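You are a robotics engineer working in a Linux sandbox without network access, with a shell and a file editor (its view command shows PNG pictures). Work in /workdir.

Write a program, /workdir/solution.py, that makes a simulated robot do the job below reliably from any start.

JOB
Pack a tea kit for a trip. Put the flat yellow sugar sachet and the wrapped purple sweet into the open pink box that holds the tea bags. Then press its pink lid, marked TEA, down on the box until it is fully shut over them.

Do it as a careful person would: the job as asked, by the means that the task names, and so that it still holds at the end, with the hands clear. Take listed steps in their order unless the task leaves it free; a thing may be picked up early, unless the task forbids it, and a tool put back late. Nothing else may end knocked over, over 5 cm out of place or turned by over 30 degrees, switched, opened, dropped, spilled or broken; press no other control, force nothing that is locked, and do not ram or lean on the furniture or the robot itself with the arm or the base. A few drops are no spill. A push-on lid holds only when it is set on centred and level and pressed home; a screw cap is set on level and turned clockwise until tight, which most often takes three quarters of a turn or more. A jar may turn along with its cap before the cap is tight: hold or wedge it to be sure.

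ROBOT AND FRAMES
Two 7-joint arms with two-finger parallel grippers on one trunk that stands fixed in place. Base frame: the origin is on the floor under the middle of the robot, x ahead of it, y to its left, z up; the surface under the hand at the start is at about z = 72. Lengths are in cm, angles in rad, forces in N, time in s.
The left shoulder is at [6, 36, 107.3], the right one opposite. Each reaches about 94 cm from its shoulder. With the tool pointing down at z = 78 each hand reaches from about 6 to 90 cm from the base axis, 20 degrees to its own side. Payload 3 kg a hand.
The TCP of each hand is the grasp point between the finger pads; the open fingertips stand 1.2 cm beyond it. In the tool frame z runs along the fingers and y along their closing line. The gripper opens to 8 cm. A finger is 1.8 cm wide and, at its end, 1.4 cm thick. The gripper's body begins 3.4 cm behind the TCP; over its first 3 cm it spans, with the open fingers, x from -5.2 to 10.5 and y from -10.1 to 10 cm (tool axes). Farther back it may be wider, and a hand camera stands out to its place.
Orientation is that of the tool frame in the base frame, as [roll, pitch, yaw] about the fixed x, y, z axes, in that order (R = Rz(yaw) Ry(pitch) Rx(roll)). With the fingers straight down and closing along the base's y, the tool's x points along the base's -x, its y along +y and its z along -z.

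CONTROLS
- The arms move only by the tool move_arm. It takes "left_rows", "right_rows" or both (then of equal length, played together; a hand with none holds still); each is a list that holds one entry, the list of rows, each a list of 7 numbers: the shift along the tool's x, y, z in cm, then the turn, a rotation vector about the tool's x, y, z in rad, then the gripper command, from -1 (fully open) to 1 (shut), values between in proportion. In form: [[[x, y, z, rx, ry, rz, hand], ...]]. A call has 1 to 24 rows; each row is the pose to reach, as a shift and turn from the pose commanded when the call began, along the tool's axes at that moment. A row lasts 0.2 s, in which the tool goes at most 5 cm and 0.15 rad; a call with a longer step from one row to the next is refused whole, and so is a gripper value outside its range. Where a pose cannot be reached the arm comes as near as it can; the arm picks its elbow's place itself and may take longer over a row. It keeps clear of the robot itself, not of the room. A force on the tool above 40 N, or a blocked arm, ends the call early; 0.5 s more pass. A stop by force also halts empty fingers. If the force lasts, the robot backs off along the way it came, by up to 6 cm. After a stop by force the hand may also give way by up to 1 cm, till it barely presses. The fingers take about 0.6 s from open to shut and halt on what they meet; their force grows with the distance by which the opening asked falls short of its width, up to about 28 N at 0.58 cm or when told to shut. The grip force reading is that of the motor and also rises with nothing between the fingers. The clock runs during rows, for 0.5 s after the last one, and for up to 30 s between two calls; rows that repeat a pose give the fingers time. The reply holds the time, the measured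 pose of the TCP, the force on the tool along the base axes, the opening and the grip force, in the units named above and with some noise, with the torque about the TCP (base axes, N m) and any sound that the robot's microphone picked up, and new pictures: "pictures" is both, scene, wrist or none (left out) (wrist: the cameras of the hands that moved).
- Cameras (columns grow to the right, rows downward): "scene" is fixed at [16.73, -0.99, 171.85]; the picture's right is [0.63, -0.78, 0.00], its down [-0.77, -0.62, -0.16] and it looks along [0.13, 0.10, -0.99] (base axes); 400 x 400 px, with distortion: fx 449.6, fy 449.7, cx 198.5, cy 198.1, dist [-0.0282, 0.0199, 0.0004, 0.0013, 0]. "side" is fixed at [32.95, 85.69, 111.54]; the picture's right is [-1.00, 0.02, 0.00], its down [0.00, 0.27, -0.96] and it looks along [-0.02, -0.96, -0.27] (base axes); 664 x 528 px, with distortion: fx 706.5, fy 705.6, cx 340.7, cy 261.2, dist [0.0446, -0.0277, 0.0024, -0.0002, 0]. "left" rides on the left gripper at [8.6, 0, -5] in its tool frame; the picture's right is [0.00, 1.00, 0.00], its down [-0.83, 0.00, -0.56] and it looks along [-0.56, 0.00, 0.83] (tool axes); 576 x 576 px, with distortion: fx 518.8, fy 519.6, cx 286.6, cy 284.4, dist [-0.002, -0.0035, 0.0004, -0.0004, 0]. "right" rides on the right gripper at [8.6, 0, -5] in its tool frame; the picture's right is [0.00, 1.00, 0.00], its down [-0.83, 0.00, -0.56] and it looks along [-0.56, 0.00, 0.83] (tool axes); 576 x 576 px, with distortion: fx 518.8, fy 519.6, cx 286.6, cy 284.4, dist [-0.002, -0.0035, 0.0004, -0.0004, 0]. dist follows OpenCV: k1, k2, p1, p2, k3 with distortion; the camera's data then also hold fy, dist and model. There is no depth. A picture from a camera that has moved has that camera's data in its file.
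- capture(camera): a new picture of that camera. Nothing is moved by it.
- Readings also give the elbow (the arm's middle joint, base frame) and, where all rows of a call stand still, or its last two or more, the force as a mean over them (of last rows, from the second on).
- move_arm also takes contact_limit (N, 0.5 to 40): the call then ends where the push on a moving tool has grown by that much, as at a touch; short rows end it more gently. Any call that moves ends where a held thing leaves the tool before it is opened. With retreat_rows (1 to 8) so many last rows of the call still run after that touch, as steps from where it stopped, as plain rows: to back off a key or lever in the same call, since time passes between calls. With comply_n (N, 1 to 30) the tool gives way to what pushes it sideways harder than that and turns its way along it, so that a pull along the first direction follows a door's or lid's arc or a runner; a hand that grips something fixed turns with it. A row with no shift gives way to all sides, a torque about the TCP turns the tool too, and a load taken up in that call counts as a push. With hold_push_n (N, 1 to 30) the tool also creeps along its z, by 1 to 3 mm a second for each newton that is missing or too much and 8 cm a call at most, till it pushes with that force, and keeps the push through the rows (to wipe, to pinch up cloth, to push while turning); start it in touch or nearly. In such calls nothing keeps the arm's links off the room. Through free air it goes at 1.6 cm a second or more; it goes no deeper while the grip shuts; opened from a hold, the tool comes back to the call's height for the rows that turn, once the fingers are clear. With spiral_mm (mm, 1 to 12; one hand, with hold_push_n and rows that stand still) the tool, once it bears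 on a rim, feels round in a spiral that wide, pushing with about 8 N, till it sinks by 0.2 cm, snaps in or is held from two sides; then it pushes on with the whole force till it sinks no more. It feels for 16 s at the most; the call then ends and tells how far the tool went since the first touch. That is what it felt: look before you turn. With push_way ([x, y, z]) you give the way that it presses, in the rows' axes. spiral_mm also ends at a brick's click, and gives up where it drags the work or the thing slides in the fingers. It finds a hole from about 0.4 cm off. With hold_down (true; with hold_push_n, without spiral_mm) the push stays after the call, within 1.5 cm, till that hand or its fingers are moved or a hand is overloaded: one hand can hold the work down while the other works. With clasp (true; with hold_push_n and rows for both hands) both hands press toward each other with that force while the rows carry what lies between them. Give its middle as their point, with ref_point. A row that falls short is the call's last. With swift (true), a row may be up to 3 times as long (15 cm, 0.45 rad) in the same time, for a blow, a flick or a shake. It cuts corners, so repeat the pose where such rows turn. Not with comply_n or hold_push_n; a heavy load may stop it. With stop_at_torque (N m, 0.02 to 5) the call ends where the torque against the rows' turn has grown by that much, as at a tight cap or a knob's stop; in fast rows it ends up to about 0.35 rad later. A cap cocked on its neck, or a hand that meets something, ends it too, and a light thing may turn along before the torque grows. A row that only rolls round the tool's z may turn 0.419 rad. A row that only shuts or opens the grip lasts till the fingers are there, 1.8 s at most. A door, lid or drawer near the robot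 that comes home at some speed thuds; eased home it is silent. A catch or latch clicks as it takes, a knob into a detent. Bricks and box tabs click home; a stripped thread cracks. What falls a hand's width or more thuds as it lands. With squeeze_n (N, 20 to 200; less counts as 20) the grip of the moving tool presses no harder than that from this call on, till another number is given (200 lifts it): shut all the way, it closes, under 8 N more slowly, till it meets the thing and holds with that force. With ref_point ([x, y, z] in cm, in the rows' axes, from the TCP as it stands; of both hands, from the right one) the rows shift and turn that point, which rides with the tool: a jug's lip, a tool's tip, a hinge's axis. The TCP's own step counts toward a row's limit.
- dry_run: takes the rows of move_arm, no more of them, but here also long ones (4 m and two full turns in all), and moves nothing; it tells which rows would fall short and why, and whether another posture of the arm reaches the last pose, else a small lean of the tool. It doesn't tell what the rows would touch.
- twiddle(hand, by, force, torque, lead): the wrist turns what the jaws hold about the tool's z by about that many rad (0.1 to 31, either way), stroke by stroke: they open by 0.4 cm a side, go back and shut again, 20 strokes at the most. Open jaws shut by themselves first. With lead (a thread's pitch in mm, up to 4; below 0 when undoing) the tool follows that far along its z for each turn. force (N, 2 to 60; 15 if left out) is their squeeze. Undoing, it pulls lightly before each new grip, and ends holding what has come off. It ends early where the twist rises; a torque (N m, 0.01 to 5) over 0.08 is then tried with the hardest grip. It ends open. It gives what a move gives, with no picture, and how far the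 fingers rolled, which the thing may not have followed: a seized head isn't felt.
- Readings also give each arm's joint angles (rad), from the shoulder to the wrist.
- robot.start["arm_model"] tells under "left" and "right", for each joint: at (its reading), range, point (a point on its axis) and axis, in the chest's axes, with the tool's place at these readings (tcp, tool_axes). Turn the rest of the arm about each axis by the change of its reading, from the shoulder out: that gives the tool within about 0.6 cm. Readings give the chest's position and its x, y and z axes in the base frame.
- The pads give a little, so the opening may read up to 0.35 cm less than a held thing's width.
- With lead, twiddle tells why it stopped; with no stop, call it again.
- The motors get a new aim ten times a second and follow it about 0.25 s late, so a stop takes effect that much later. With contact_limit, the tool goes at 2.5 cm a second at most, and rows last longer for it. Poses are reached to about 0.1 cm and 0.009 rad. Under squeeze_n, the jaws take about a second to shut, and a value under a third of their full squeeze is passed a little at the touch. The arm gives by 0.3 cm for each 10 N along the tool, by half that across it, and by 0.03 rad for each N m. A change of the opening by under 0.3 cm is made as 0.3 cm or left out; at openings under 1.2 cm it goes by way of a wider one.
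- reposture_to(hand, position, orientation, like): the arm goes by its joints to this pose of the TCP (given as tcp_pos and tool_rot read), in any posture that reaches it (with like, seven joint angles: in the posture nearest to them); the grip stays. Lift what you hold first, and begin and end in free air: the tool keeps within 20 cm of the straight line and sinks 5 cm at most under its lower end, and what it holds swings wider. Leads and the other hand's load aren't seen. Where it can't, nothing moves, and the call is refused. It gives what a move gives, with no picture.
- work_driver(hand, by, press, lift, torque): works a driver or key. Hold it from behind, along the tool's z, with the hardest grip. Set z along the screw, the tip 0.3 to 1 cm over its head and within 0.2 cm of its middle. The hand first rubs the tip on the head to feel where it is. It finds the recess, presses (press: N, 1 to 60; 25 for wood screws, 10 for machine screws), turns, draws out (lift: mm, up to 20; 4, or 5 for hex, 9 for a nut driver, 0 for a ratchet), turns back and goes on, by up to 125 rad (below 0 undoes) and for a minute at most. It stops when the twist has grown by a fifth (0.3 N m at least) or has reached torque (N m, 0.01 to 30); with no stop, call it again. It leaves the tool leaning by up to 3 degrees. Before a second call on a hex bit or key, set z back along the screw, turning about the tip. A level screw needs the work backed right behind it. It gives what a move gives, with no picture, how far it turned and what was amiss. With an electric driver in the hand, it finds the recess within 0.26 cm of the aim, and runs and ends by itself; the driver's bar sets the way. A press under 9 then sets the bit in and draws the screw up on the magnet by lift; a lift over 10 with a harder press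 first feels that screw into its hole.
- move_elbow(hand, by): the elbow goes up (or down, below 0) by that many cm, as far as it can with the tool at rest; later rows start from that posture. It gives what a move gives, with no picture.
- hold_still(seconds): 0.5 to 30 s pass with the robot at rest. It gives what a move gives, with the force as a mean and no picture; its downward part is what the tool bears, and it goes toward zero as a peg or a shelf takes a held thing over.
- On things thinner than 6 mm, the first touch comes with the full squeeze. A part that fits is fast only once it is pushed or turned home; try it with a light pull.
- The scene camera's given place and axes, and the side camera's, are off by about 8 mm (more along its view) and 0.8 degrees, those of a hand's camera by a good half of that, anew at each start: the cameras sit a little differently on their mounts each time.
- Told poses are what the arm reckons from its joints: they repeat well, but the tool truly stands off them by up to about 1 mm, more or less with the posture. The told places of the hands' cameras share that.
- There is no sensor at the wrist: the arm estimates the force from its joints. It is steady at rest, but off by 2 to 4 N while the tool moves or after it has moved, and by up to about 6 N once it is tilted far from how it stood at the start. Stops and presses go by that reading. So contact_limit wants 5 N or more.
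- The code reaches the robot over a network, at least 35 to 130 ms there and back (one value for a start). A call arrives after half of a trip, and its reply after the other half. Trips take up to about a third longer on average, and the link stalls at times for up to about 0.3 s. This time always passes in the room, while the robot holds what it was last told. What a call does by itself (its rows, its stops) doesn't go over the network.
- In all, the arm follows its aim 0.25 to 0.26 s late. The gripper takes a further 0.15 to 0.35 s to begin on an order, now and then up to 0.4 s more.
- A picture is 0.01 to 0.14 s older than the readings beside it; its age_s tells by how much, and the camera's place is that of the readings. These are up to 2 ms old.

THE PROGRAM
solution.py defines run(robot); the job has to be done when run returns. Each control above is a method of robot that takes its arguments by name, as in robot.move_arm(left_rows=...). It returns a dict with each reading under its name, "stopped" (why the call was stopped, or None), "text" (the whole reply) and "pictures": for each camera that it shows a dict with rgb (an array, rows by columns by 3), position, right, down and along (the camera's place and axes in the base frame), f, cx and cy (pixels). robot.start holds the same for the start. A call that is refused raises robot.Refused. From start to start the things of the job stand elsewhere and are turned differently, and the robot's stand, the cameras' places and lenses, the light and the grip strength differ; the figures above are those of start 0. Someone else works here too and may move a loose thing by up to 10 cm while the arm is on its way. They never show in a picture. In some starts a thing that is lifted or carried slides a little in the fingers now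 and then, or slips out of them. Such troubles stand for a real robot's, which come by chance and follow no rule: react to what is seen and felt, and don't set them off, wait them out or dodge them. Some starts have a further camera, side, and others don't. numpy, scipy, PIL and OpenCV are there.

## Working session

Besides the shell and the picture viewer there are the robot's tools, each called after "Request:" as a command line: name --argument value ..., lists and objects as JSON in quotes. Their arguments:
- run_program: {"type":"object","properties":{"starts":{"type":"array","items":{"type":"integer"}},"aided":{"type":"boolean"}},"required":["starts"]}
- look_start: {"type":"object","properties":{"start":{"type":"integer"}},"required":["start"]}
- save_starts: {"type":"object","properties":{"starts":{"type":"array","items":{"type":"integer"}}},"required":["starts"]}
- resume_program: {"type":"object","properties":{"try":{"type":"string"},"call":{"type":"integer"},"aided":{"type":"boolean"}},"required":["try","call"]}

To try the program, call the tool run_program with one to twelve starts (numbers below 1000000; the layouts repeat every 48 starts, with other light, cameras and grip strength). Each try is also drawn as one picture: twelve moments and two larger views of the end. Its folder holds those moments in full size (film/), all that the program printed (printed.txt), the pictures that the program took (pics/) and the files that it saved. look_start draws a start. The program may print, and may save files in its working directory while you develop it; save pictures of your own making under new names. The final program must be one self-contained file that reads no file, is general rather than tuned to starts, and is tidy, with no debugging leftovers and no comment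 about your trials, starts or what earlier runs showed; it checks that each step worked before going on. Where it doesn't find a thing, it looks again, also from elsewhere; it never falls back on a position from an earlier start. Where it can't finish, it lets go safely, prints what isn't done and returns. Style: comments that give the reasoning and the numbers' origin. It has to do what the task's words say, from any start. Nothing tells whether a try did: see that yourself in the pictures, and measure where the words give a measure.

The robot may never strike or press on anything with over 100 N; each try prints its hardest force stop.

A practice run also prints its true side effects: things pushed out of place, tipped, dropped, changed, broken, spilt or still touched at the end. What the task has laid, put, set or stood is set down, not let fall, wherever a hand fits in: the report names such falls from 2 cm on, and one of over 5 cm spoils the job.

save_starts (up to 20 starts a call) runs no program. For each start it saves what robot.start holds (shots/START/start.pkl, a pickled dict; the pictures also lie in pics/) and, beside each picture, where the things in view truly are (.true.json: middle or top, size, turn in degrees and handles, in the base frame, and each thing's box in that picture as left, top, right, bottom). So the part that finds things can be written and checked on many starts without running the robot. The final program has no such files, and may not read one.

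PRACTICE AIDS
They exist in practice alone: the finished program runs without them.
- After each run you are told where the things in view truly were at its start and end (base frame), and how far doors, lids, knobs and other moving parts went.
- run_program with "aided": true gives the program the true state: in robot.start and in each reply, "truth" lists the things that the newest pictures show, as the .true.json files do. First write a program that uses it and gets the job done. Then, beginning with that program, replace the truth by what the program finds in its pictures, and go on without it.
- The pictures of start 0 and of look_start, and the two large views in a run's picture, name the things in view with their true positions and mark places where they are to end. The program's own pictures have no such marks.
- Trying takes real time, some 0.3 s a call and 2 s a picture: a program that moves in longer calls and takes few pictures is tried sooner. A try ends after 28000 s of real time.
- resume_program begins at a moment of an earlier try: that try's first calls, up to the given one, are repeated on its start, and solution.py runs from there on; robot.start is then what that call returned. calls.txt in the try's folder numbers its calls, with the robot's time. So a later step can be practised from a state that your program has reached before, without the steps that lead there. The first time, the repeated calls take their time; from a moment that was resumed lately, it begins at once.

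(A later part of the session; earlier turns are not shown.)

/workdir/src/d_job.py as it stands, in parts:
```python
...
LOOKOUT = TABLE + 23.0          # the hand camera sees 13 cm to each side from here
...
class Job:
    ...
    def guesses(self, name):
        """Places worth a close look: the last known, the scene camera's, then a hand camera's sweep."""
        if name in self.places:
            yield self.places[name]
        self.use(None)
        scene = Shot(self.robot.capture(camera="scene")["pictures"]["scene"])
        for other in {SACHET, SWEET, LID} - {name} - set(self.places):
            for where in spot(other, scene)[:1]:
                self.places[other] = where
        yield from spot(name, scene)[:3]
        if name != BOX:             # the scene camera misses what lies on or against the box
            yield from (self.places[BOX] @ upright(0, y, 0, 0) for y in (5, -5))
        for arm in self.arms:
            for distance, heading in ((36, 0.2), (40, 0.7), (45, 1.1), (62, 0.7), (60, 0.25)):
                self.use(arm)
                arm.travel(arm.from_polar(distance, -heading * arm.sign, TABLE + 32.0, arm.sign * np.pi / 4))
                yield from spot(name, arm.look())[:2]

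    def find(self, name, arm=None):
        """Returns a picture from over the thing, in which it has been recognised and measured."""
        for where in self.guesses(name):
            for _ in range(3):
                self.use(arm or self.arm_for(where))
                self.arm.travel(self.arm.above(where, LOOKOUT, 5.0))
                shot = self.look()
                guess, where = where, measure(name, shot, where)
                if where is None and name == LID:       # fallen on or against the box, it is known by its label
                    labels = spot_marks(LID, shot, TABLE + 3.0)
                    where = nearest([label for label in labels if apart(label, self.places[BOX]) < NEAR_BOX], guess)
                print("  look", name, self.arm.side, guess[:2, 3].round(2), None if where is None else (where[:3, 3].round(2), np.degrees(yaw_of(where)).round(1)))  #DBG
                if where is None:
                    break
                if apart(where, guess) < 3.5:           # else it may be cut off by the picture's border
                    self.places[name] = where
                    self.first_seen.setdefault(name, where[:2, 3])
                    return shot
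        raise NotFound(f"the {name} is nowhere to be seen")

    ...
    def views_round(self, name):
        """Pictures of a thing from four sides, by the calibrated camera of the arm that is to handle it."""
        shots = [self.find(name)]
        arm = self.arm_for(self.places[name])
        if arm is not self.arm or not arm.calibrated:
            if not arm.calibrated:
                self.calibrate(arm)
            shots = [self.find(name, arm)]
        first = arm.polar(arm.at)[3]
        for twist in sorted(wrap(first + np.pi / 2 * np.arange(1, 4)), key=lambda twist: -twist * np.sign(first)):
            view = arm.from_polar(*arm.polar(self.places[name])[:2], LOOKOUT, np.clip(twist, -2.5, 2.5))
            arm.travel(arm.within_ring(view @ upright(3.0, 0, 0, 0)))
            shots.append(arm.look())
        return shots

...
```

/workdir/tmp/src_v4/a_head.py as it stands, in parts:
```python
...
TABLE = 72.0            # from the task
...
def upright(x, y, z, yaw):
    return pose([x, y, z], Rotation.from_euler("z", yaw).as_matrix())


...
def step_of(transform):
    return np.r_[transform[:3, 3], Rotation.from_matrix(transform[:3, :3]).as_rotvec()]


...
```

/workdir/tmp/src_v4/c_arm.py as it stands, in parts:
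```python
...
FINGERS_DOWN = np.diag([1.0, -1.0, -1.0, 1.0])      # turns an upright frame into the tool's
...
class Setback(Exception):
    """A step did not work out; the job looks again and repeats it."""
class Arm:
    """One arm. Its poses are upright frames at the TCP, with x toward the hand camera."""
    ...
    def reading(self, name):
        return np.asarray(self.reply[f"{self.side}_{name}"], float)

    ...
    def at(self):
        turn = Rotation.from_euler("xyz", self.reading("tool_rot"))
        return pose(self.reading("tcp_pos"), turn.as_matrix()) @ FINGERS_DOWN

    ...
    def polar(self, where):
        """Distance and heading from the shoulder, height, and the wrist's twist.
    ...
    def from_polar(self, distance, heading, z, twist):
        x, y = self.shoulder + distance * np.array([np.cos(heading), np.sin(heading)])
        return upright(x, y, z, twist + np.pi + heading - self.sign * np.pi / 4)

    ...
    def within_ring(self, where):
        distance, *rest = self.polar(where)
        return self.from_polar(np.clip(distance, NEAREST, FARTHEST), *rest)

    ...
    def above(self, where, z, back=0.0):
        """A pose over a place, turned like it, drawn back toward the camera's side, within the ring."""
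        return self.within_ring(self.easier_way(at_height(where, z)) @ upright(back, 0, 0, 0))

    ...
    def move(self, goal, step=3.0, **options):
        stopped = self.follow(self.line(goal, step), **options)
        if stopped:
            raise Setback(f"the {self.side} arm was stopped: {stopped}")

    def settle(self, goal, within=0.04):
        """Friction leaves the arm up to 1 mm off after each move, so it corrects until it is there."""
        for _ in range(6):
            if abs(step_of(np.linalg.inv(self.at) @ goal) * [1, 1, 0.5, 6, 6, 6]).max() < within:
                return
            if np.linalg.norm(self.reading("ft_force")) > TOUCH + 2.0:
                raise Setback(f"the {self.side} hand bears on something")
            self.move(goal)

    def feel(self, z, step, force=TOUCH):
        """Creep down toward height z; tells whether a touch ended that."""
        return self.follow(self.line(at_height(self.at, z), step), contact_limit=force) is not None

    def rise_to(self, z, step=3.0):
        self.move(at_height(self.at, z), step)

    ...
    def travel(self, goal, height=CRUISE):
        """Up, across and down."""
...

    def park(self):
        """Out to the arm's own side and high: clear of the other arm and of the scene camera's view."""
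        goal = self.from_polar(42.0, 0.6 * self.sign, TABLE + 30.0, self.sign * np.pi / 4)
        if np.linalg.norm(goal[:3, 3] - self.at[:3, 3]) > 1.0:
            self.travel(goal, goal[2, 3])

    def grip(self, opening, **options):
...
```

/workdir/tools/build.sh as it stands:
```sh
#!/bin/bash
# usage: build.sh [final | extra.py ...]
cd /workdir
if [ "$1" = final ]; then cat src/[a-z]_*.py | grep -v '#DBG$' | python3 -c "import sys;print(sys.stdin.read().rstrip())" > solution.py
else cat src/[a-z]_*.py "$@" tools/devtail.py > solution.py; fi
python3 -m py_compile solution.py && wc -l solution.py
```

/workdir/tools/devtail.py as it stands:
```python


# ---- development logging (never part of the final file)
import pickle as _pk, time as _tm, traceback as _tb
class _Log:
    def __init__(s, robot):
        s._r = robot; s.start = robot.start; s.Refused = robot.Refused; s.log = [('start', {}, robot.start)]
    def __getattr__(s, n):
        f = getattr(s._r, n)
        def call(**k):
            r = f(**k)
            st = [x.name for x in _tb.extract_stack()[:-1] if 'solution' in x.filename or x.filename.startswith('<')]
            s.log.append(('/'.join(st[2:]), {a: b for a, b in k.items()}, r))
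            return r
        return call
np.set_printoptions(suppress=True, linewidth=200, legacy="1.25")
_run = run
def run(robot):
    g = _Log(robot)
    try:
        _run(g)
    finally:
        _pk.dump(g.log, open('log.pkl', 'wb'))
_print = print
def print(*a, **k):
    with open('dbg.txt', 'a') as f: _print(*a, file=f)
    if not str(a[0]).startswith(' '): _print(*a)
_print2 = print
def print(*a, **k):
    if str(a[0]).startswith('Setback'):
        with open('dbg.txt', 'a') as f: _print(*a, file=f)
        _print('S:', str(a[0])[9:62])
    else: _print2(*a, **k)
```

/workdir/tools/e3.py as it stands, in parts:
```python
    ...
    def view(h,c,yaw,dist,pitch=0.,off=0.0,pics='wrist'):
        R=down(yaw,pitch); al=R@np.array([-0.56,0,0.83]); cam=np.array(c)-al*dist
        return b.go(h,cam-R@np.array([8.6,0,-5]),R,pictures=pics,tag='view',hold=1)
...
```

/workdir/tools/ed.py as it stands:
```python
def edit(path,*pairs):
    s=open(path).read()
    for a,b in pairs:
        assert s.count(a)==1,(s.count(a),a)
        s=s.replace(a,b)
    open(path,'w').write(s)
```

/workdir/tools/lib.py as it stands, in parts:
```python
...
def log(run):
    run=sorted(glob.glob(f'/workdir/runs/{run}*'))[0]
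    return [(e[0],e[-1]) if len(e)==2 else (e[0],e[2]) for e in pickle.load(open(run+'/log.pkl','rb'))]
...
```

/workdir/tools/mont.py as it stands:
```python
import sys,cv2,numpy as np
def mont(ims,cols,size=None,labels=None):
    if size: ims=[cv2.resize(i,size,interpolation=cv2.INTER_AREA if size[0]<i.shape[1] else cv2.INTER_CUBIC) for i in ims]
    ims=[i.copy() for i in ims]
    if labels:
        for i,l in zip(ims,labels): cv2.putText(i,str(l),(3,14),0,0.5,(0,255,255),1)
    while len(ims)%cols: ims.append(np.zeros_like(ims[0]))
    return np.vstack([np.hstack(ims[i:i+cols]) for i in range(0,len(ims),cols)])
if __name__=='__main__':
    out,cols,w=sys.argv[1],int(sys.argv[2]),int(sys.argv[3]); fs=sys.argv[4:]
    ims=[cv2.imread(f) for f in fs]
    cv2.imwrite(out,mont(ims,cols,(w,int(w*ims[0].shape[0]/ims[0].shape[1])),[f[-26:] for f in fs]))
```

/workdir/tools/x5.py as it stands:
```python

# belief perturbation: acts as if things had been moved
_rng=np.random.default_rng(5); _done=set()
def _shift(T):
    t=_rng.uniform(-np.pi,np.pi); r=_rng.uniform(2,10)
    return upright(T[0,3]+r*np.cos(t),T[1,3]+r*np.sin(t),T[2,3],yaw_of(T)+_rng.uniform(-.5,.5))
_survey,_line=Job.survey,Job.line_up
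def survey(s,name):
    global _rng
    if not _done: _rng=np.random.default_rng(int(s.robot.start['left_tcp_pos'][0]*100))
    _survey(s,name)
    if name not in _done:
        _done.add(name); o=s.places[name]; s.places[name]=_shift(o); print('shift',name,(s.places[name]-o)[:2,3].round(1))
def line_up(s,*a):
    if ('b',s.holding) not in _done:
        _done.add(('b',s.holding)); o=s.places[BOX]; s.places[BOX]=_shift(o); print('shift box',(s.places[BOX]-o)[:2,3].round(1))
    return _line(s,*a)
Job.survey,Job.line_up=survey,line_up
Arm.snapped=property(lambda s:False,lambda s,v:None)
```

```bash
cd /workdir/tools; cat > t_drift.py <<'EOF'
from lib import *
import re
for d in sorted(glob.glob(f'/workdir/runs/{sys.argv[1]}*')):
    L=pickle.load(open(d+'/log.pkl','rb')); J={'left':[],'right':[]}; oor=[]
    for i,(t,k,r) in enumerate(L):
        if 'time' not in r: continue
        for h in J: J[h].append(r[h+'_joint angles']+r[h+'_elbow'])
        m=re.search(r'(\w+) hand out of reach.*?\(row \d+: (.*?)(?: \(1 is at the shoulder\))?; short by ([\d.]+) cm and ([\d.]+)',r['text'])
        if m: oor.append((i,t.split('/')[-3],m[1][0],m[2],m[3],m[4]))
    print(d[14:],*[f"{h[0]}: j1 {np.min(J[h],0)[0]:.1f}..{np.max(J[h],0)[0]:.1f} j3 {np.min(J[h],0)[2]:.1f}..{np.max(J[h],0)[2]:.1f} elbz {np.min(J[h],0)[9]:.0f} endj3 {J[h][-1][2]:.1f}" for h in J],len(oor),oor[:2])
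EOF
python3 t_drift.py 02[0-5]; python3 - <<'EOF'
import pickle
L=pickle.load(open('/workdir/runs/025_start2/log.pkl','rb'))
m=L[0][2]['arm_model']
for h in m:
    print(h, m[h] if not isinstance(m[h],dict) else {k:v for k,v in m[h].items()})
EOF
```

```text
020_start0 l: j1 -0.3..1.0 j3 -0.5..0.8 elbz 119 endj3 -0.3 r: j1 -0.2..0.3 j3 -0.4..0.1 elbz 140 endj3 -0.4 0 []
020_start10 l: j1 -0.4..-0.1 j3 -0.2..0.1 elbz 138 endj3 -0.2 r: j1 -0.3..1.5 j3 -0.5..0.6 elbz 116 endj3 -0.3 0 []
020_start11 l: j1 -2.3..0.7 j3 -0.3..2.6 elbz 123 endj3 1.0 r: j1 -0.3..0.3 j3 -0.3..0.1 elbz 134 endj3 -0.3 0 []
020_start12 l: j1 -1.3..0.9 j3 -0.3..1.2 elbz 121 endj3 0.7 r: j1 -1.1..0.9 j3 -0.3..0.9 elbz 119 endj3 0.5 0 []
020_start13 l: j1 -0.8..0.8 j3 -0.4..0.8 elbz 116 endj3 -0.2 r: j1 -1.0..0.6 j3 -0.3..0.9 elbz 124 endj3 0.4 0 []
020_start2 l: j1 -0.3..1.3 j3 -0.6..0.6 elbz 122 endj3 -0.5 r: j1 -0.3..0.1 j3 -0.3..0.1 elbz 138 endj3 -0.3 0 []
020_start3 l: j1 -0.3..1.0 j3 -0.7..0.6 elbz 122 endj3 -0.4 r: j1 -0.1..0.6 j3 -0.5..0.2 elbz 139 endj3 -0.5 0 []
020_start4 l: j1 -2.2..0.7 j3 -0.3..2.6 elbz 120 endj3 0.9 r: j1 -0.3..0.2 j3 -0.3..0.1 elbz 138 endj3 -0.3 0 []
020_start5 l: j1 -1.7..0.8 j3 -0.3..2.5 elbz 121 endj3 0.9 r: j1 -0.2..0.3 j3 -0.4..0.1 elbz 137 endj3 -0.4 0 []
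020_start6 l: j1 -0.3..0.0 j3 -0.3..-0.0 elbz 140 endj3 -0.3 r: j1 -1.0..1.0 j3 -0.5..1.4 elbz 113 endj3 0.4 0 []
020_start7 l: j1 -2.2..0.8 j3 -0.2..2.6 elbz 121 endj3 0.7 r: j1 -0.2..0.3 j3 -0.4..0.1 elbz 134 endj3 -0.4 0 []
020_start9 l: j1 -2.2..0.7 j3 -0.3..2.6 elbz 123 endj3 0.6 r: j1 -0.2..0.3 j3 -0.4..0.1 elbz 138 endj3 -0.4 0 []
021_start10 l: j1 -0.4..-0.1 j3 -0.2..0.1 elbz 138 endj3 -0.2 r: j1 -0.4..1.5 j3 -0.5..0.6 elbz 116 endj3 -0.2 0 []
021_start14 l: j1 -0.3..0.0 j3 -0.3..0.0 elbz 139 endj3 -0.3 r: j1 -0.2..1.0 j3 -0.5..1.1 elbz 115 endj3 -0.4 0 []
021_start16 l: j1 -0.3..1.0 j3 -0.5..0.7 elbz 117 endj3 -0.5 r: j1 -0.0..0.6 j3 -0.6..0.1 elbz 139 endj3 -0.6 0 []
021_start17 l: j1 -0.6..0.8 j3 -0.2..1.1 elbz 125 endj3 -0.0 r: j1 -0.2..1.2 j3 -0.7..1.0 elbz 116 endj3 -0.7 0 []
021_start18 l: j1 -0.9..0.7 j3 -0.6..0.5 elbz 133 endj3 0.3 r: j1 -0.2..1.3 j3 -0.5..0.9 elbz 120 endj3 -0.4 0 []
021_start19 l: j1 -0.3..1.2 j3 -0.5..0.7 elbz 122 endj3 -0.4 r: j1 -0.3..0.2 j3 -0.3..0.1 elbz 136 endj3 -0.3 0 []
021_start21 l: j1 -0.3..1.3 j3 -0.8..0.5 elbz 121 endj3 -0.6 r: j1 -0.3..0.2 j3 -0.3..0.1 elbz 135 endj3 -0.3 0 []
021_start22 l: j1 -2.6..0.9 j3 -0.2..2.3 elbz 123 endj3 2.1 r: j1 -0.1..0.5 j3 -0.5..0.1 elbz 139 endj3 -0.5 0 []
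021_start23 l: j1 -2.6..1.1 j3 -0.3..2.6 elbz 122 endj3 2.1 r: j1 -0.2..0.3 j3 -0.4..0.1 elbz 140 endj3 -0.4 0 []
021_start24 l: j1 -0.3..1.9 j3 -1.2..0.6 elbz 117 endj3 -1.0 r: j1 -0.2..0.3 j3 -0.4..0.1 elbz 139 endj3 -0.4 0 []
021_start25 l: j1 -0.6..-0.4 j3 -0.0..0.0 elbz 140 endj3 -0.0 r: j1 -0.4..1.1 j3 -0.4..0.8 elbz 117 endj3 -0.3 4 [(102, 'views_round', 'r', 'the arm would meet the other arm', '0.3', '0.122'), (103, 'travel', 'r', 'the arm would meet the other arm', '0.3', '0.122')]
021_start26 l: j1 -0.4..1.1 j3 -0.3..0.6 elbz 118 endj3 -0.2 r: j1 -0.2..0.4 j3 -0.4..0.1 elbz 139 endj3 -0.4 0 []
022_start17 l: j1 -0.6..0.8 j3 -0.2..1.1 elbz 125 endj3 0.0 r: j1 -0.2..1.2 j3 -0.7..0.9 elbz 116 endj3 -0.7 0 []
022_start18 l: j1 -0.9..0.7 j3 -0.7..0.5 elbz 133 endj3 0.3 r: j1 -0.1..1.4 j3 -0.6..0.7 elbz 120 endj3 -0.6 0 []
022_start27 l: j1 -0.9..0.8 j3 -0.3..1.3 elbz 123 endj3 -0.1 r: j1 -0.1..0.5 j3 -0.5..0.1 elbz 139 endj3 -0.5 0 []
022_start28 l: j1 -0.4..-0.1 j3 -0.2..0.0 elbz 140 endj3 -0.2 r: j1 -0.3..2.9 j3 -1.9..0.5 elbz 113 endj3 -0.3 2 [(7, 'find', 'r', 'joint 1 at its end', '1.3', '0.035'), (8, 'travel', 'r', 'joint 1 at its end', '2.5', '0.087')]
022_start29 l: j1 -0.5..1.0 j3 -0.3..0.7 elbz 121 endj3 -0.1 r: j1 -0.2..0.2 j3 -0.4..0.1 elbz 139 endj3 -0.4 0 []
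022_start30 l: j1 -0.3..1.2 j3 -1.0..0.7 elbz 125 endj3 -1.0 r: j1 -0.4..1.0 j3 -0.3..0.8 elbz 121 endj3 -0.2 0 []
022_start31 l: j1 -2.5..1.1 j3 -0.3..2.5 elbz 120 endj3 2.0 r: j1 -0.3..0.9 j3 -0.3..1.0 elbz 120 endj3 -0.3 0 []
022_start49 l: j1 -1.3..0.8 j3 -0.2..1.2 elbz 122 endj3 0.7 r: j1 -0.1..1.3 j3 -0.7..0.6 elbz 118 endj3 -0.5 0 []
022_start56 l: j1 -0.4..-0.1 j3 -0.2..-0.0 elbz 140 endj3 -0.2 r: j1 -2.5..1.2 j3 -0.4..2.0 elbz 119 endj3 2.0 0 []
022_start63 l: j1 -0.3..2.0 j3 -1.6..0.6 elbz 116 endj3 -0.4 r: j1 -0.1..0.5 j3 -0.5..0.2 elbz 139 endj3 -0.5 0 []
022_start68 l: j1 -0.5..-0.2 j3 -0.1..0.0 elbz 136 endj3 -0.1 r: j1 -0.6..1.3 j3 -0.6..1.2 elbz 112 endj3 0.0 4 [(52, 'views_round', 'r', 'the arm would meet the other arm', '0.4', '0.105'), (53, 'travel', 'r', 'the arm would meet the other arm', '0.5', '0.122')]
022_start72 l: j1 -0.3..1.6 j3 -0.9..0.6 elbz 119 endj3 -0.6 r: j1 -0.2..0.3 j3 -0.4..0.1 elbz 140 endj3 -0.4 0 []
023_start1 l: j1 -1.3..0.8 j3 -0.3..1.2 elbz 123 endj3 0.7 r: j1 -0.2..1.3 j3 -0.6..0.7 elbz 118 endj3 -0.4 0 []
023_start104 l: j1 -0.4..-0.1 j3 -0.2..-0.0 elbz 140 endj3 -0.2 r: j1 -1.0..1.1 j3 -0.4..1.2 elbz 122 endj3 0.4 0 []
023_start17 l: j1 -0.6..0.8 j3 -0.2..1.1 elbz 125 endj3 0.0 r: j1 -0.2..1.2 j3 -0.8..0.9 elbz 116 endj3 -0.8 0 []
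023_start20 l: j1 -0.5..-0.3 j3 -0.1..0.0 elbz 140 endj3 -0.1 r: j1 -1.0..1.1 j3 -0.4..1.3 elbz 110 endj3 0.4 8 [(53, 'views_round', 'r', 'the arm would meet the other arm', '0.5', '0.14'), (54, 'travel', 'r', 'the arm would meet the other arm', '0.5', '0.122')]
023_start24 l: j1 -0.3..1.6 j3 -0.9..0.6 elbz 119 endj3 -0.5 r: j1 -0.2..0.3 j3 -0.4..0.1 elbz 139 endj3 -0.4 0 []
023_start25 l: j1 -0.6..-0.4 j3 -0.0..0.0 elbz 140 endj3 -0.0 r: j1 -0.2..1.2 j3 -0.5..0.8 elbz 118 endj3 -0.5 4 [(61, 'views_round', 'r', 'the arm would meet the other arm', '0.3', '0.122'), (62, 'travel', 'r', 'the arm would meet the other arm', '0.3', '0.122')]
023_start28 l: j1 -0.4..-0.1 j3 -0.2..0.0 elbz 140 endj3 -0.2 r: j1 -0.2..2.9 j3 -1.9..0.5 elbz 113 endj3 -0.4 2 [(7, 'find', 'r', 'joint 1 at its end', '1.0', '0.035'), (8, 'travel', 'r', 'joint 1 at its end', '2.5', '0.087')]
023_start50 l: j1 -0.3..1.3 j3 -0.5..0.5 elbz 122 endj3 -0.5 r: j1 -0.5..1.0 j3 -0.4..0.8 elbz 115 endj3 -0.1 0 []
023_start57 l: j1 -2.2..0.7 j3 -0.3..2.4 elbz 123 endj3 0.2 r: j1 -0.2..0.3 j3 -0.4..0.1 elbz 136 endj3 -0.4 0 []
023_start66 l: j1 -0.8..0.7 j3 -0.6..0.4 elbz 133 endj3 0.2 r: j1 -0.2..1.4 j3 -0.5..0.6 elbz 120 endj3 -0.4 0 []
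023_start79 l: j1 -1.6..1.0 j3 -0.2..2.7 elbz 121 endj3 0.7 r: j1 -0.3..0.9 j3 -0.3..1.0 elbz 121 endj3 -0.3 0 []
023_start99 l: j1 -0.4..1.0 j3 -0.5..0.7 elbz 122 endj3 -0.2 r: j1 -0.1..0.5 j3 -0.5..0.1 elbz 139 endj3 -0.5 0 []
024_start11 l: j1 -1.9..0.7 j3 -0.3..2.4 elbz 121 endj3 1.1 r: j1 -0.3..0.3 j3 -0.3..0.1 elbz 134 endj3 -0.3 0 []
024_start2 l: j1 -0.6..0.8 j3 -0.3..0.8 elbz 124 endj3 0.0 r: j1 -0.3..0.1 j3 -0.3..0.1 elbz 138 endj3 -0.3 0 []
024_start24 l: j1 -2.2..1.3 j3 -0.5..2.6 elbz 120 endj3 0.3 r: j1 -0.2..0.3 j3 -0.4..0.1 elbz 139 endj3 -0.4 0 []
024_start3 l: j1 -0.3..1.6 j3 -1.3..0.7 elbz 121 endj3 -0.6 r: j1 -0.1..0.6 j3 -0.5..0.2 elbz 139 endj3 -0.5 0 []
024_start5 l: j1 -2.0..0.8 j3 -0.3..2.6 elbz 112 endj3 1.2 r: j1 -0.2..0.3 j3 -0.4..0.1 elbz 137 endj3 -0.4 0 []
024_start66 l: j1 -1.0..0.6 j3 -0.6..1.1 elbz 130 endj3 0.4 r: j1 -0.1..2.2 j3 -1.2..0.3 elbz 118 endj3 -1.0 0 []
025_start11 l: j1 -2.3..0.7 j3 -0.3..2.6 elbz 121 endj3 0.2 r: j1 -0.3..0.3 j3 -0.3..0.1 elbz 134 endj3 -0.3 0 []
025_start2 l: j1 -0.3..2.7 j3 -2.2..1.0 elbz 122 endj3 -1.9 r: j1 -0.5..0.2 j3 -0.3..1.6 elbz 111 endj3 1.5 94 [(226, 'rise_to', 'l', 'joint 4 at its end', '0.6', '0.0'), (232, 'find', 'r', 'the arm would meet the other arm', '0.9', '0.017')]
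025_start24 l: j1 -0.3..2.9 j3 -2.1..1.1 elbz 115 endj3 -2.0 r: j1 -2.5..0.3 j3 -0.4..2.0 elbz 108 endj3 2.0 15 [(212, 'views_round', 'l', 'joint 1, 7 at its end', '0.1', '0.052'), (267, 'views_round', 'l', 'joint 1, 7 at its end', '0.2', '0.087')]
025_start3 l: j1 -0.7..1.2 j3 -0.9..1.4 elbz 118 endj3 -0.5 r: j1 -0.3..1.0 j3 -0.5..0.8 elbz 120 endj3 -0.3 0 []
025_start5 l: j1 -1.9..0.8 j3 -0.3..2.3 elbz 113 endj3 1.2 r: j1 -0.2..0.3 j3 -0.4..0.1 elbz 137 endj3 -0.4 0 []
025_start66 l: j1 -0.4..-0.1 j3 -0.2..0.0 elbz 138 endj3 -0.2 r: j1 -0.1..2.9 j3 -2.1..0.3 elbz 101 endj3 -1.2 100 [(97, 'carry_to', 'r', 'joint 1, 2 at its end', '3.4', '0.017'), (98, 'travel', 'r', 'joint 1, 2 at its end', '1.6', '0.017')]
left {'at': [0.00838, -0.21171, 0.06667, 2.36579, 0.01676, 0.98698, 0.06405], 'range': [[-2.86234, 2.86234], [-1.72788, 1.72788], [-2.86234, 2.86234], [0.10472, 3.03687], [-2.86234, 2.86234], [-0.57596, 3.12414], [-3.64774, 2.07694]], 'point': [[6.0, 36.0, 0.0], [6.0, 36.0, 0.0], [-0.64, 36.06, 30.89], [7.4, 35.44, 32.62], [43.91, 32.94, 18.34], [43.91, 32.94, 18.34], [52.69, 32.38, 7.64]], 'axis': [[0.0, 0.0, -1.0], [0.0084, 1.0, 0.0], [0.2101, -0.0018, -0.9777], [0.0736, 0.9972, 0.014], [-0.8327, 0.0537, 0.5512], [0.0643, 0.9979, 0.0], [0.0, 0.0, 1.0]], 'slides': [False, False, False, False, False, False, False], 'tcp': [52.69, 32.38, -2.36], 'tool_axes': [[-1.0, 0.0003, 0.0], [0.0003, 1.0, 0.0], [0.0, 0.0, -1.0]]}
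right {'at': [0.12619, 0.13038, 0.08221, 2.09841, -0.01326, 0.91281, 0.2159], 'range': [[-2.86234, 2.86234], [-1.72788, 1.72788], [-2.86234, 2.86234], [0.10472, 3.03687], [-2.86234, 2.86234], [-0.57596, 3.12414], [-3.64774, 2.07694]], 'point': [[6.0, -36.0, 0.0], [6.0, -36.0, 0.0], [10.08, -35.48, 31.33], [18.08, -33.78, 30.26], [52.71, -26.3, 13.32], [52.71, -26.3, 13.32], [61.31, -24.41, 2.62]], 'axis': [[0.0, 0.0, 1.0], [-0.1259, 0.992, 0.0], [0.1291, 0.0164, 0.9915], [-0.2062, 0.9785, 0.0107], [0.773, 0.1696, -0.6113], [-0.2141, 0.9768, 0.0002], [0.0003, 0.0003, -1.0]], 'slides': [False, False, False, False, False, False, False], 'tcp': [61.32, -24.41, -7.38], 'tool_axes': [[-1.0, 0.0002, -0.0003], [0.0002, 1.0, 0.0003], [0.0003, 0.0003, -1.0]]}
```

```bash
cd /workdir; cat > tools/x6.py <<'EOF'

def run(robot):
    arms=[Arm(robot,'left'),Arm(robot,'right')]
    def rep(a,goal):
        d,h,z,tw=a.polar(goal); like=[-a.sign*h,0,0,2.0,0,1.1,a.sign*tw-np.pi/4]
        t0=a.reply['time']; j0=a.reading('joint angles')
        try:
            a.reply=robot.reposture_to(hand=a.side,position=goal[:3,3].tolist(),orientation=Rotation.from_matrix((goal@FINGERS_DOWN)[:3,:3]).as_euler('xyz').tolist(),like=[float(x) for x in like])
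        except robot.Refused as e:
            print('REF',np.round([d,h,z,tw],2),str(e)[:200]); return
        print(a.side[0],np.round([d,h,z,tw],2),'dt %.1f'%(a.reply['time']-t0),'err',step_of(np.linalg.inv(a.at)@goal).round(2),'j',a.reading('joint angles').round(2),a.reply['stopped'])
    l,r=arms
    rep(l,l.from_polar(42,0.6,102,np.pi/4)); print(l.reply['text'][-500:])
    rep(r,r.from_polar(42,-0.6,102,-np.pi/4))
    for d,h,z,tw in ((63,1.15,95,0),(60,1.15,95,1.5),(62,1.2,95,2.5),(60,1.25,95,-1.5),(60,1.25,95,-2.5),(31,0.3,95,0),(77,0.9,95,0),(45,0.6,95,1)):
        rep(r,r.from_polar(d,h,z,tw))
    rep(r,r.from_polar(42,-0.6,102,-np.pi/4))
    for k in range(3):
        r.travel(r.from_polar(63,1.15,95,0)); print('swing',r.reading('joint angles'),r.reply['time'])
        rep(r,r.from_polar(63,1.15,95,0))
        r.travel(r.from_polar(36,0.3,82,0)); print('swing',r.reading('joint angles'),r.reply['time'])
        r.travel(r.from_polar(60,1.2,82,0)); print('swing',r.reading('joint angles'),r.reply['time'])
        r.rise_to(95)
        r.travel(r.from_polar(42,-0.6,102,-np.pi/4)); print('swing',r.reading('joint angles'),r.reply['time'])
        if k: rep(r,r.from_polar(42,-0.6,102,-np.pi/4))
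EOF
tools/build.sh tools/x6.py
```

```text
1246 solution.py
```

Request:
run_program --starts '[28]' --aided true

```text
start 28: the program ran to its end; ended at 122 s after 46 calls; force stops 0; side effects: none; picture: runs/026_start28/film.png
truly, at the start (base frame, cm): yellow sugar sachet middle [45.0, -10.0, 72.3]; pink tea box top [32.2, 21.4, 72.3], turned -10.0 degrees; wrapped sweet middle [46.7, 12.7, 72.5], turned -38.0 degrees; pink tea box middle [32.2, 21.4, 74.3], turned -10.0 degrees; pink tea box lid middle [44.0, 29.0, 72.5], turned -90.0 degrees; pink sugar box lid middle [66.5, -5.0, 76.5], turned 28.0 degrees; gold-banded cup middle [59.2, 27.9, 75.5], turned 165.0 degrees; gold-banded cup middle [61.6, 17.6, 75.5], turned 175.0 degrees; pink sugar box middle [66.5, -5.0, 74.3], turned 28.0 degrees; tea bag middle [32.2, 21.4, 74.4]; black napkin holder middle [77.5, 11.5, 75.7], turned -140.0 degrees; small paper scrap middle [75.4, 42.7, 72.1], its own corners [[74.9, 43.8, 72.1], [74.9, 41.6, 72.1], [75.9, 41.6, 72.1], [75.9, 43.8, 72.0]], 100% lying open; sponge middle [62.0, -28.0, 73.6]
truly, at the end (base frame, cm): yellow sugar sachet middle [45.0, -10.0, 72.3]; pink tea box top [32.2, 21.4, 72.3], turned -10.0 degrees; wrapped sweet middle [46.7, 12.7, 72.5], turned -38.0 degrees; pink tea box middle [32.2, 21.4, 74.3], turned -10.0 degrees; teaspoon middle [65.0, -46.0, 72.7], turned 3.0 degrees; pink tea box lid middle [44.0, 29.0, 72.5], turned -90.0 degrees; teaspoon middle [64.0, -41.0, 72.7], turned -1.0 degrees
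5  0.06  0.91 -0.05] None
r [63.    1.15 95.    0.  ] dt 3.9 err [ 0.02 -0.   -0.01 -0.    0.    0.  ] j [ 1.11  0.38  0.05  1.88 -0.03  0.89 -0.77] None
r [60.    1.15 95.    1.5 ] dt 2.9 err [ 0.    0.05 -0.05 -0.    0.   -0.  ] j [ 1.08  0.29  0.07  2.01 -0.03  0.84 -2.27] None
r [62.   1.2 95.   2.5] dt 2.1 err [ 0.01  0.01  0.    0.   -0.    0.  ] j [ 0.96  0.36  0.26  1.92 -0.12  0.88 -3.21] None
r [60.    1.25 95.   -1.5 ] dt 6.1 err [ 0.    0.02  0.03 -0.   -0.   -0.  ] j [ 1.26  0.3  -0.01  2.    0.    0.84  0.71] None
r [60.    1.25 95.   -2.5 ] dt 2.2 err [-0.04  0.01  0.01 -0.   -0.    0.  ] j [ 1.36  0.3  -0.11  2.    0.04  0.84  1.69] None
r [31.   0.3 95.   0. ] dt 3.5 err [-0.04  0.04 -0.02 -0.   -0.   -0.  ] j [ 0.99 -0.74 -0.81  2.92 -0.68  0.9  -0.3 ] None
REF [77.   0.9 95.  -0. ] it found no way there; nothing moved
r [45.   0.6 95.   1. ] dt 3.0 err [ 0.01  0.02  0.01  0.    0.   -0.  ] j [ 0.62 -0.1  -0.02  2.53 -0.    0.71 -1.79] None
r [ 42.    -0.6  102.    -0.79] dt 3.1 err [-0.01 -0.03  0.01  0.   -0.    0.  ] j [-0.75 -0.32  0.15  2.55  0.06  0.91 -0.05] None
swing [ 0.401  0.532  0.838  1.862 -0.478  0.956 -0.482] 40.1
r [63.    1.15 95.    0.  ] dt 2.2 err [ 0.05 -0.    0.02  0.   -0.    0.  ] j [ 1.12  0.38  0.04  1.88 -0.01  0.89 -0.78] None
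swing [ 0.606  0.073 -0.283  2.84   0.105  0.236 -0.862] 47.2
swing [ 1.162  0.536  0.037  2.023 -0.024  0.586 -0.771] 53.0
swing [ 0.136 -0.424 -0.721  2.545 -0.346  0.949  0.264] 61.5
swing [ 1.148  0.375  0.     1.88   0.007  0.885 -0.789] 68.6
r [63.    1.15 95.    0.  ] dt 0.9 err [ 0.01  0.04 -0.01  0.    0.    0.  ] j [ 1.15  0.38 -0.    1.88 -0.    0.89 -0.78] None
swing [ 0.635  0.077 -0.309  2.838  0.105  0.232 -0.859] 74.5
swing [ 1.161  0.536  0.038  2.025 -0.028  0.581 -0.771] 80.3
swing [ 0.134 -0.417 -0.716  2.538 -0.333  0.958  0.255] 88.9
r [ 42.    -0.6  102.    -0.79] dt 2.3 err [-0.03  0.05  0.03 -0.   -0.   -0.  ] j [-0.75 -0.33  0.15  2.56  0.06  0.9  -0.05] None
swing [ 0.405  0.532  0.834  1.859 -0.476  0.962 -0.483] 98.3
r [63.    1.15 95.    0.  ] dt 2.2 err [ 0.   -0.06 -0.01 -0.    0.   -0.  ] j [ 1.11  0.38  0.04  1.88 -0.02  0.88 -0.77] None
swing [ 0.595  0.075 -0.272  2.841  0.086  0.227 -0.85 ] 105.5
swing [ 1.164  0.536  0.035  2.021 -0.024  0.585 -0.777] 111.2
swing [ 0.124 -0.417 -0.707  2.543 -0.328  0.951  0.257] 119.8
r [ 42.    -0.6  102.    -0.79] dt 2.3 err [-0.01 -0.03 -0.03  0.   -0.   -0.  ] j [-0.76 -0.33  0.15  2.56  0.06  0.9  -0.05] None
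```

```bash
cd /workdir/tools; python3 - <<'EOF'
from lib import *
seen={}
for d in sorted(glob.glob('/workdir/runs/02[0-3]*')):
    n=int(d.split('start')[1])%48
    if n in seen: continue
    L=pickle.load(open(d+'/log.pkl','rb')); first={}
    for t,k,r in L:
        for x in r.get('truth',[]):
            if 'centre' in x: first.setdefault(x['name'],x)
        if len(first)>25: break
    s=np.array(first['yellow sugar sachet']['centre'][:2]); b=np.array(first['pink tea box']['centre'][:2]); w=np.array(first['wrapped sweet']['centre'][:2])
    seen[n]=1; print(n,s,'box',b,'rel',(b-s).round(1),'dL %.0f dR %.0f'%(np.linalg.norm(b-[6,36]),np.linalg.norm(b-[6,-36])),'sweet',w,(w-s).round(1),'dL %.0f dR %.0f'%(np.linalg.norm(w-[6,36]),np.linalg.norm(w-[6,-36])))
EOF
```

```text
0 [ 40. -10.] box [26.7  1.6] rel [-13.3  11.6] dL 40 dR 43 sweet [ 53.4 -12.4] [13.4 -2.4] dL 68 dR 53
10 [ 40. -10.] box [27.3 21. ] rel [-12.7  31. ] dL 26 dR 61 sweet [53.2  9.8] [13.2 19.8] dL 54 dR 66
11 [ 45. -10.] box [50.3  2.3] rel [ 5.3 12.3] dL 56 dR 59 sweet [40.8 17.7] [-4.2 27.7] dL 39 dR 64
12 [ 40. -15.] box [47.8 -5.7] rel [7.8 9.3] dL 59 dR 52 sweet [ 31.9 -24.8] [-8.1 -9.8] dL 66 dR 28
13 [ 55. -15.] box [60.5 -3.4] rel [ 5.5 11.6] dL 67 dR 64 sweet [ 54.2 -27.3] [ -0.8 -12.3] dL 80 dR 49
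2 [ 40. -10.] box [41.4  9. ] rel [ 1.4 19. ] dL 45 dR 57 sweet [ 35.4 -21.9] [ -4.6 -11.9] dL 65 dR 33
3 [ 45. -15.] box [42.  12.4] rel [-3.  27.4] dL 43 dR 60 sweet [30.5  1.4] [-14.5  16.4] dL 42 dR 45
4 [ 45. -15.] box [49.5  3.5] rel [ 4.5 18.5] dL 54 dR 59 sweet [34.   0.6] [-11.   15.6] dL 45 dR 46
5 [ 45. -15.] box [40.7  4.2] rel [-4.3 19.2] dL 47 dR 53 sweet [31.   7.2] [-14.   22.2] dL 38 dR 50
6 [ 40. -10.] box [27.6 16.5] rel [-12.4  26.5] dL 29 dR 57 sweet [ 25.8 -10.2] [-14.2  -0.2] dL 50 dR 33
7 [ 45. -15.] box [41.8 11.7] rel [-3.2 26.7] dL 43 dR 60 sweet [30.2 -5.9] [-14.8   9.1] dL 48 dR 39
9 [ 45. -10.] box [37.2  3.6] rel [-7.8 13.6] dL 45 dR 50 sweet [40.7 20.5] [-4.3 30.5] dL 38 dR 66
14 [ 40. -10.] box [27.9 12.9] rel [-12.1  22.9] dL 32 dR 54 sweet [34.5  2.7] [-5.5 12.7] dL 44 dR 48
16 [ 55. -15.] box [43.  12.5] rel [-12.   27.5] dL 44 dR 61 sweet [56.3 10.3] [ 1.3 25.3] dL 56 dR 68
17 [ 40. -10.] box [28.9 -0.9] rel [-11.1   9.1] dL 43 dR 42 sweet [29.8 12.6] [-10.2  22.6] dL 33 dR 54
18 [40. -5.] box [32.9 13.6] rel [-7.1 18.6] dL 35 dR 56 sweet [50.9 14.7] [10.9 19.7] dL 50 dR 68
19 [ 45. -15.] box [34.9 10.1] rel [-10.1  25.1] dL 39 dR 54 sweet [34.6 -1. ] [-10.4  14. ] dL 47 dR 45
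21 [ 45. -10.] box [33.5  2. ] rel [-11.5  12. ] dL 44 dR 47 sweet [ 37.8 -22.5] [ -7.2 -12.5] dL 67 dR 35
22 [ 40. -15.] box [31.8  9.2] rel [-8.2 24.2] dL 37 dR 52 sweet [30.   0.2] [-10.   15.2] dL 43 dR 43
23 [ 45. -15.] box [35.   5.4] rel [-10.   20.4] dL 42 dR 51 sweet [ 29.8 -20.2] [-15.2  -5.2] dL 61 dR 29
24 [ 40. -15.] box [30.7  5. ] rel [-9.3 20. ] dL 40 dR 48 sweet [ 50.6 -16.7] [10.6 -1.7] dL 69 dR 49
25 [ 35. -10.] box [36.  16.1] rel [ 1.  26.1] dL 36 dR 60 sweet [22.8 19. ] [-12.2  29. ] dL 24 dR 58
26 [ 45. -10.] box [50.5 11.7] rel [ 5.5 21.7] dL 51 dR 65 sweet [ 49.1 -19.9] [ 4.1 -9.9] dL 71 dR 46
27 [45. -5.] box [34.9 11.2] rel [-10.1  16.2] dL 38 dR 55 sweet [ 39.2 -13.4] [-5.8 -8.4] dL 60 dR 40
28 [ 45. -10.] box [32.2 21.4] rel [-12.8  31.4] dL 30 dR 63 sweet [46.7 12.7] [ 1.7 22.7] dL 47 dR 63
29 [ 45. -10.] box [51.  6.] rel [ 6. 16.] dL 54 dR 62 sweet [ 44.8 -18.2] [-0.2 -8.2] dL 67 dR 43
30 [ 35. -15.] box [38.5  5.5] rel [ 3.5 20.5] dL 45 dR 53 sweet [ 27.3 -12.3] [-7.7  2.7] dL 53 dR 32
31 [ 35. -15.] box [35.5 10.2] rel [ 0.5 25.2] dL 39 dR 55 sweet [ 28.1 -22.5] [-6.9 -7.5] dL 63 dR 26
1 [ 35. -10.] box [33.6 14.6] rel [-1.4 24.6] dL 35 dR 58 sweet [ 26.5 -18.7] [-8.5 -8.7] dL 58 dR 27
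8 [ 40. -20.] box [28.2 19.8] rel [-11.8  39.8] dL 27 dR 60 sweet [ 53.3 -18.6] [13.3  1.4] dL 72 dR 50
15 [ 55. -15.] box [43.1 24.6] rel [-11.9  39.6] dL 39 dR 71 sweet [ 47.1 -23.1] [-7.9 -8.1] dL 72 dR 43
20 [35. -5.] box [23.8 21.3] rel [-11.2  26.3] dL 23 dR 60 sweet [43.6 -5.9] [ 8.6 -0.9] dL 56 dR 48
```

```bash
cd /workdir; python3 - <<'EOF'
import sys; sys.path.insert(0,'tools')
from ed import edit
edit('src/c_arm.py',
('''    def park(self):
        """Out to the arm's own side and high: clear of the other arm and of the scene camera's view."""
        goal = self.from_polar(42.0, 0.6 * self.sign, TABLE + 30.0, self.sign * np.pi / 4)
        if np.linalg.norm(goal[:3, 3] - self.at[:3, 3]) > 1.0:
            self.travel(goal, goal[2, 3])
''','''    def plain_posture(self, where):
        """The joint angles that have the whole arm in one upright plane. The sizes are the arm model's."""
        distance, heading, z, twist = self.polar(where)
        out, up = distance - 8.8, z + 20.7 - 107.3          # from the shoulder to the wrist
        upper, fore, span = 32.66, 39.28, np.hypot(out, up)
        at_shoulder = np.arccos(np.clip((upper ** 2 + span ** 2 - fore ** 2) / (2 * upper * span), -1, 1))
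        at_elbow = np.arccos(np.clip((upper ** 2 + fore ** 2 - span ** 2) / (2 * upper * fore), -1, 1))
        lean = np.arctan2(out, up) - at_shoulder - 0.255    # both links are cranked at the elbow
        bend = np.pi - at_elbow + 0.467
        return [-self.sign * heading, lean, 0.0, bend, 0.0, np.pi - lean - bend, self.sign * twist - np.pi / 4]

    def fly(self, goal):
        """Go by the joints to a pose high over the table.

        That undoes the drift of the elbow, which rows alone would let wander
        until a joint meets its stop or the other arm's way is barred.
        """
        if goal[2, 3] > self.at[2, 3] + 0.5:
            self.rise_to(goal[2, 3])
        angles = Rotation.from_matrix((goal @ FINGERS_DOWN)[:3, :3]).as_euler("xyz")
        try:
            self.reply = self.robot.reposture_to(hand=self.side, position=goal[:3, 3].tolist(), orientation=angles.tolist(),
                                                 like=np.array(self.plain_posture(goal)).tolist())
        except self.robot.Refused:
            self.travel(goal)           # rows at least come as near as they can
        if self.reply["stopped"]:
            raise Setback(f"the {self.side} arm was stopped: {self.reply['stopped']}")

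    def park(self):
        """Out to the arm's own side and high: clear of the other arm and of the scene camera's view."""
        goal = self.from_polar(42.0, 0.6 * self.sign, TABLE + 30.0, self.sign * np.pi / 4)
        if np.linalg.norm(goal[:3, 3] - self.at[:3, 3]) > 1.0:
            self.fly(goal)
'''))
edit('src/d_job.py',
("arm.travel(arm.from_polar(distance, -heading","arm.fly(arm.from_polar(distance, -heading"),
("self.arm.travel(self.arm.above(where, LOOKOUT, 5.0))","self.arm.fly(self.arm.above(where, LOOKOUT, 5.0))"),
("arm.travel(arm.within_ring(view @ upright(3.0, 0, 0, 0)))","arm.fly(arm.within_ring(view @ upright(3.0, 0, 0, 0)))"))
EOF
cat > tools/x6.py <<'EOF'

def run(robot):
    import re
    l,r=Arm(robot,'left'),Arm(robot,'right')
    l.park(); r.park()
    for d,h,z,tw in ((31,0.3,95,0),(77,0.9,95,0),(31,0.9,95,2.5),(55,1.0,95,0)):
        g=r.from_polar(d,h,z,tw); r.fly(g); print(d,h,z,tw,step_of(np.linalg.inv(r.at)@g).round(2),r.reading('joint angles').round(2),r.reply['time'])
    r.travel(r.from_polar(55,1.0,84,0))
    for park in (0.6,1.3):
      l.fly(l.from_polar(42,park,102,np.pi/4))
      for xy in ((24,21),(22,22),(22,26),(23,30),(22,35),(27,30),(27,35)):
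        out=''
        for tw in np.radians(np.arange(-150,151,30)):
            d,h=r.polar(upright(*xy,0,0))[:2]
            to=np.linalg.inv(r.at@FINGERS_DOWN)
            path=[r.from_polar(55,1.0,84,tw/2),r.from_polar(d,h,82,tw),r.from_polar(d,h,77,tw)]
            res=robot.dry_run(right_rows=[[[*map(float,step_of(to@p@FINGERS_DOWN)),-1] for p in path]])
            m=re.findall(r'short by ([\d.]+) cm',res['text'])
            out+=' %4s'%(max(map(float,m)) if m else '.')
            if m: last=res['text']
        print(park,xy,out)
    print(last[:600])
EOF
tools/build.sh tools/x6.py
```

```text
1271 solution.py
```

Request:
run_program --starts '[28]' --aided true

```text
start 28: the program ran to its end; ended at 49 s after 166 calls; force stops 0; side effects: none; picture: runs/027_start28/film.png
truly, at the start (base frame, cm): yellow sugar sachet middle [45.0, -10.0, 72.3]; pink tea box top [32.2, 21.4, 72.3], turned -10.0 degrees; wrapped sweet middle [46.7, 12.7, 72.5], turned -38.0 degrees; pink tea box middle [32.2, 21.4, 74.3], turned -10.0 degrees; pink tea box lid middle [44.0, 29.0, 72.5], turned -90.0 degrees; pink sugar box lid middle [66.5, -5.0, 76.5], turned 28.0 degrees; gold-banded cup middle [59.2, 27.9, 75.5], turned 165.0 degrees; gold-banded cup middle [61.6, 17.6, 75.5], turned 175.0 degrees; pink sugar box middle [66.5, -5.0, 74.3], turned 28.0 degrees; tea bag middle [32.2, 21.4, 74.4]; black napkin holder middle [77.5, 11.5, 75.7], turned -140.0 degrees; small paper scrap middle [75.4, 42.7, 72.1], its own corners [[74.9, 43.8, 72.1], [74.9, 41.6, 72.1], [75.9, 41.6, 72.1], [75.9, 43.8, 72.0]], 100% lying open; sponge middle [62.0, -28.0, 73.6]
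truly, at the end (base frame, cm): yellow sugar sachet middle [45.0, -10.0, 72.3]; pink tea box top [32.2, 21.4, 72.3], turned -10.0 degrees; wrapped sweet middle [46.7, 12.7, 72.5], turned -38.0 degrees; pink tea box middle [32.2, 21.4, 74.3], turned -10.0 degrees; tea bag middle [32.2, 21.4, 74.4]; tea bag middle [32.2, 21.4, 73.6]; pink tea box lid middle [44.0, 29.0, 72.5], turned -90.0 degrees; gold-banded cup middle [61.6, 17.6, 75.5], turned 175.0 degrees; gold-banded cup middle [59.2, 27.9, 75.5], turned 165.0 degrees; pink sugar box lid middle [66.5, -5.0, 76.5], turned 28.0 degrees; pink sugar box middle [66.5, -5.0, 74.3], turned 28.0 degrees; black napkin holder middle [77.5, 11.5, 75.7], turned -140.0 degrees
31 0.3 95 0 [ 0.    0.02  0.04 -0.    0.    0.  ] [ 0.3  -0.56  0.    2.96 -0.    0.74 -0.78] 9.7
77 0.9 95 0 [-0.01  0.   -0.02  0.    0.    0.  ] [ 0.87  0.87  0.04  1.06 -0.04  1.22 -0.77] 13.6
31 0.9 95 2.5 [-0.01  0.01 -0.03  0.    0.   -0.  ] [ 0.93 -0.56 -0.04  2.96 -0.04  0.74 -3.26] 17.8
55 1.0 95 0 [ 0.01 -0.04  0.01  0.    0.    0.  ] [ 0.93  0.17  0.07  2.19 -0.02  0.78 -0.77] 22.0
0.6 (24, 21)     .    .    .    .    .    .    .    .    .    .    .
0.6 (22, 22)     .    .    .    .    .    .    .    .    .    .    .
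0.6 (22, 26)   3.6    .  2.4  5.0    .    .    .    .  2.4  4.9  0.4
0.6 (23, 30)   2.2  4.1    .  1.0  1.0    .    .    .    .  2.2  1.3
0.6 (22, 35)   4.8  3.5  3.6  4.7  4.7  3.6  3.6  3.6  3.6  2.8  4.7
0.6 (27, 30)     .    .    .    .    .    .    .    .    .    .    .
0.6 (27, 35)   1.9    .    .    .    .    .    .    .    .    .    .
1.3 (24, 21)     .    .    .    .    .    .    .    .    .    .    .
1.3 (22, 22)     .    .    .    .    .    .    .    .    .    .    .
1.3 (22, 26)   3.6    .  2.4  5.0    .    .    .    .  2.4  4.8  0.4
1.3 (23, 30)   2.2  2.4  3.4  2.9  2.1  1.6  1.5  1.5  1.5  1.5  1.3
1.3 (22, 35)   5.1  5.8  5.8  5.9  5.9  5.8  6.9  6.2  5.8  5.1  5.0
1.3 (27, 30)     .    .    .    .    .    .    .    .    .    .    .
1.3 (27, 35)   2.8    .  1.1    .    .    .    .    .    .    .    .
right hand would fall short: row 2 (row 2: the arm would meet the other arm; short by 1.1 cm and 0.017 rad; another posture of the arm reaches the last pose)
```

```bash
cd /workdir; python3 - <<'EOF'
import sys; sys.path.insert(0,'tools')
from ed import edit
edit('src/c_arm.py',
('''            if abs(step_of(np.linalg.inv(self.at) @ goal) * [1, 1, 0.5, 6, 6, 6]).max() < within:
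                return
''','''            error = abs(step_of(np.linalg.inv(self.at) @ goal) * [1, 1, 0.5, 6, 6, 6]).max()
            if error < within:
                return
'''),
('''            self.move(goal)

    def feel''','''            self.move(goal)
        if error > 0.3:
            raise Setback(f"the {self.side} arm does not reach its goal")

    def feel'''))
EOF
tools/build.sh tools/x5.py
```

```text
1271 solution.py
```

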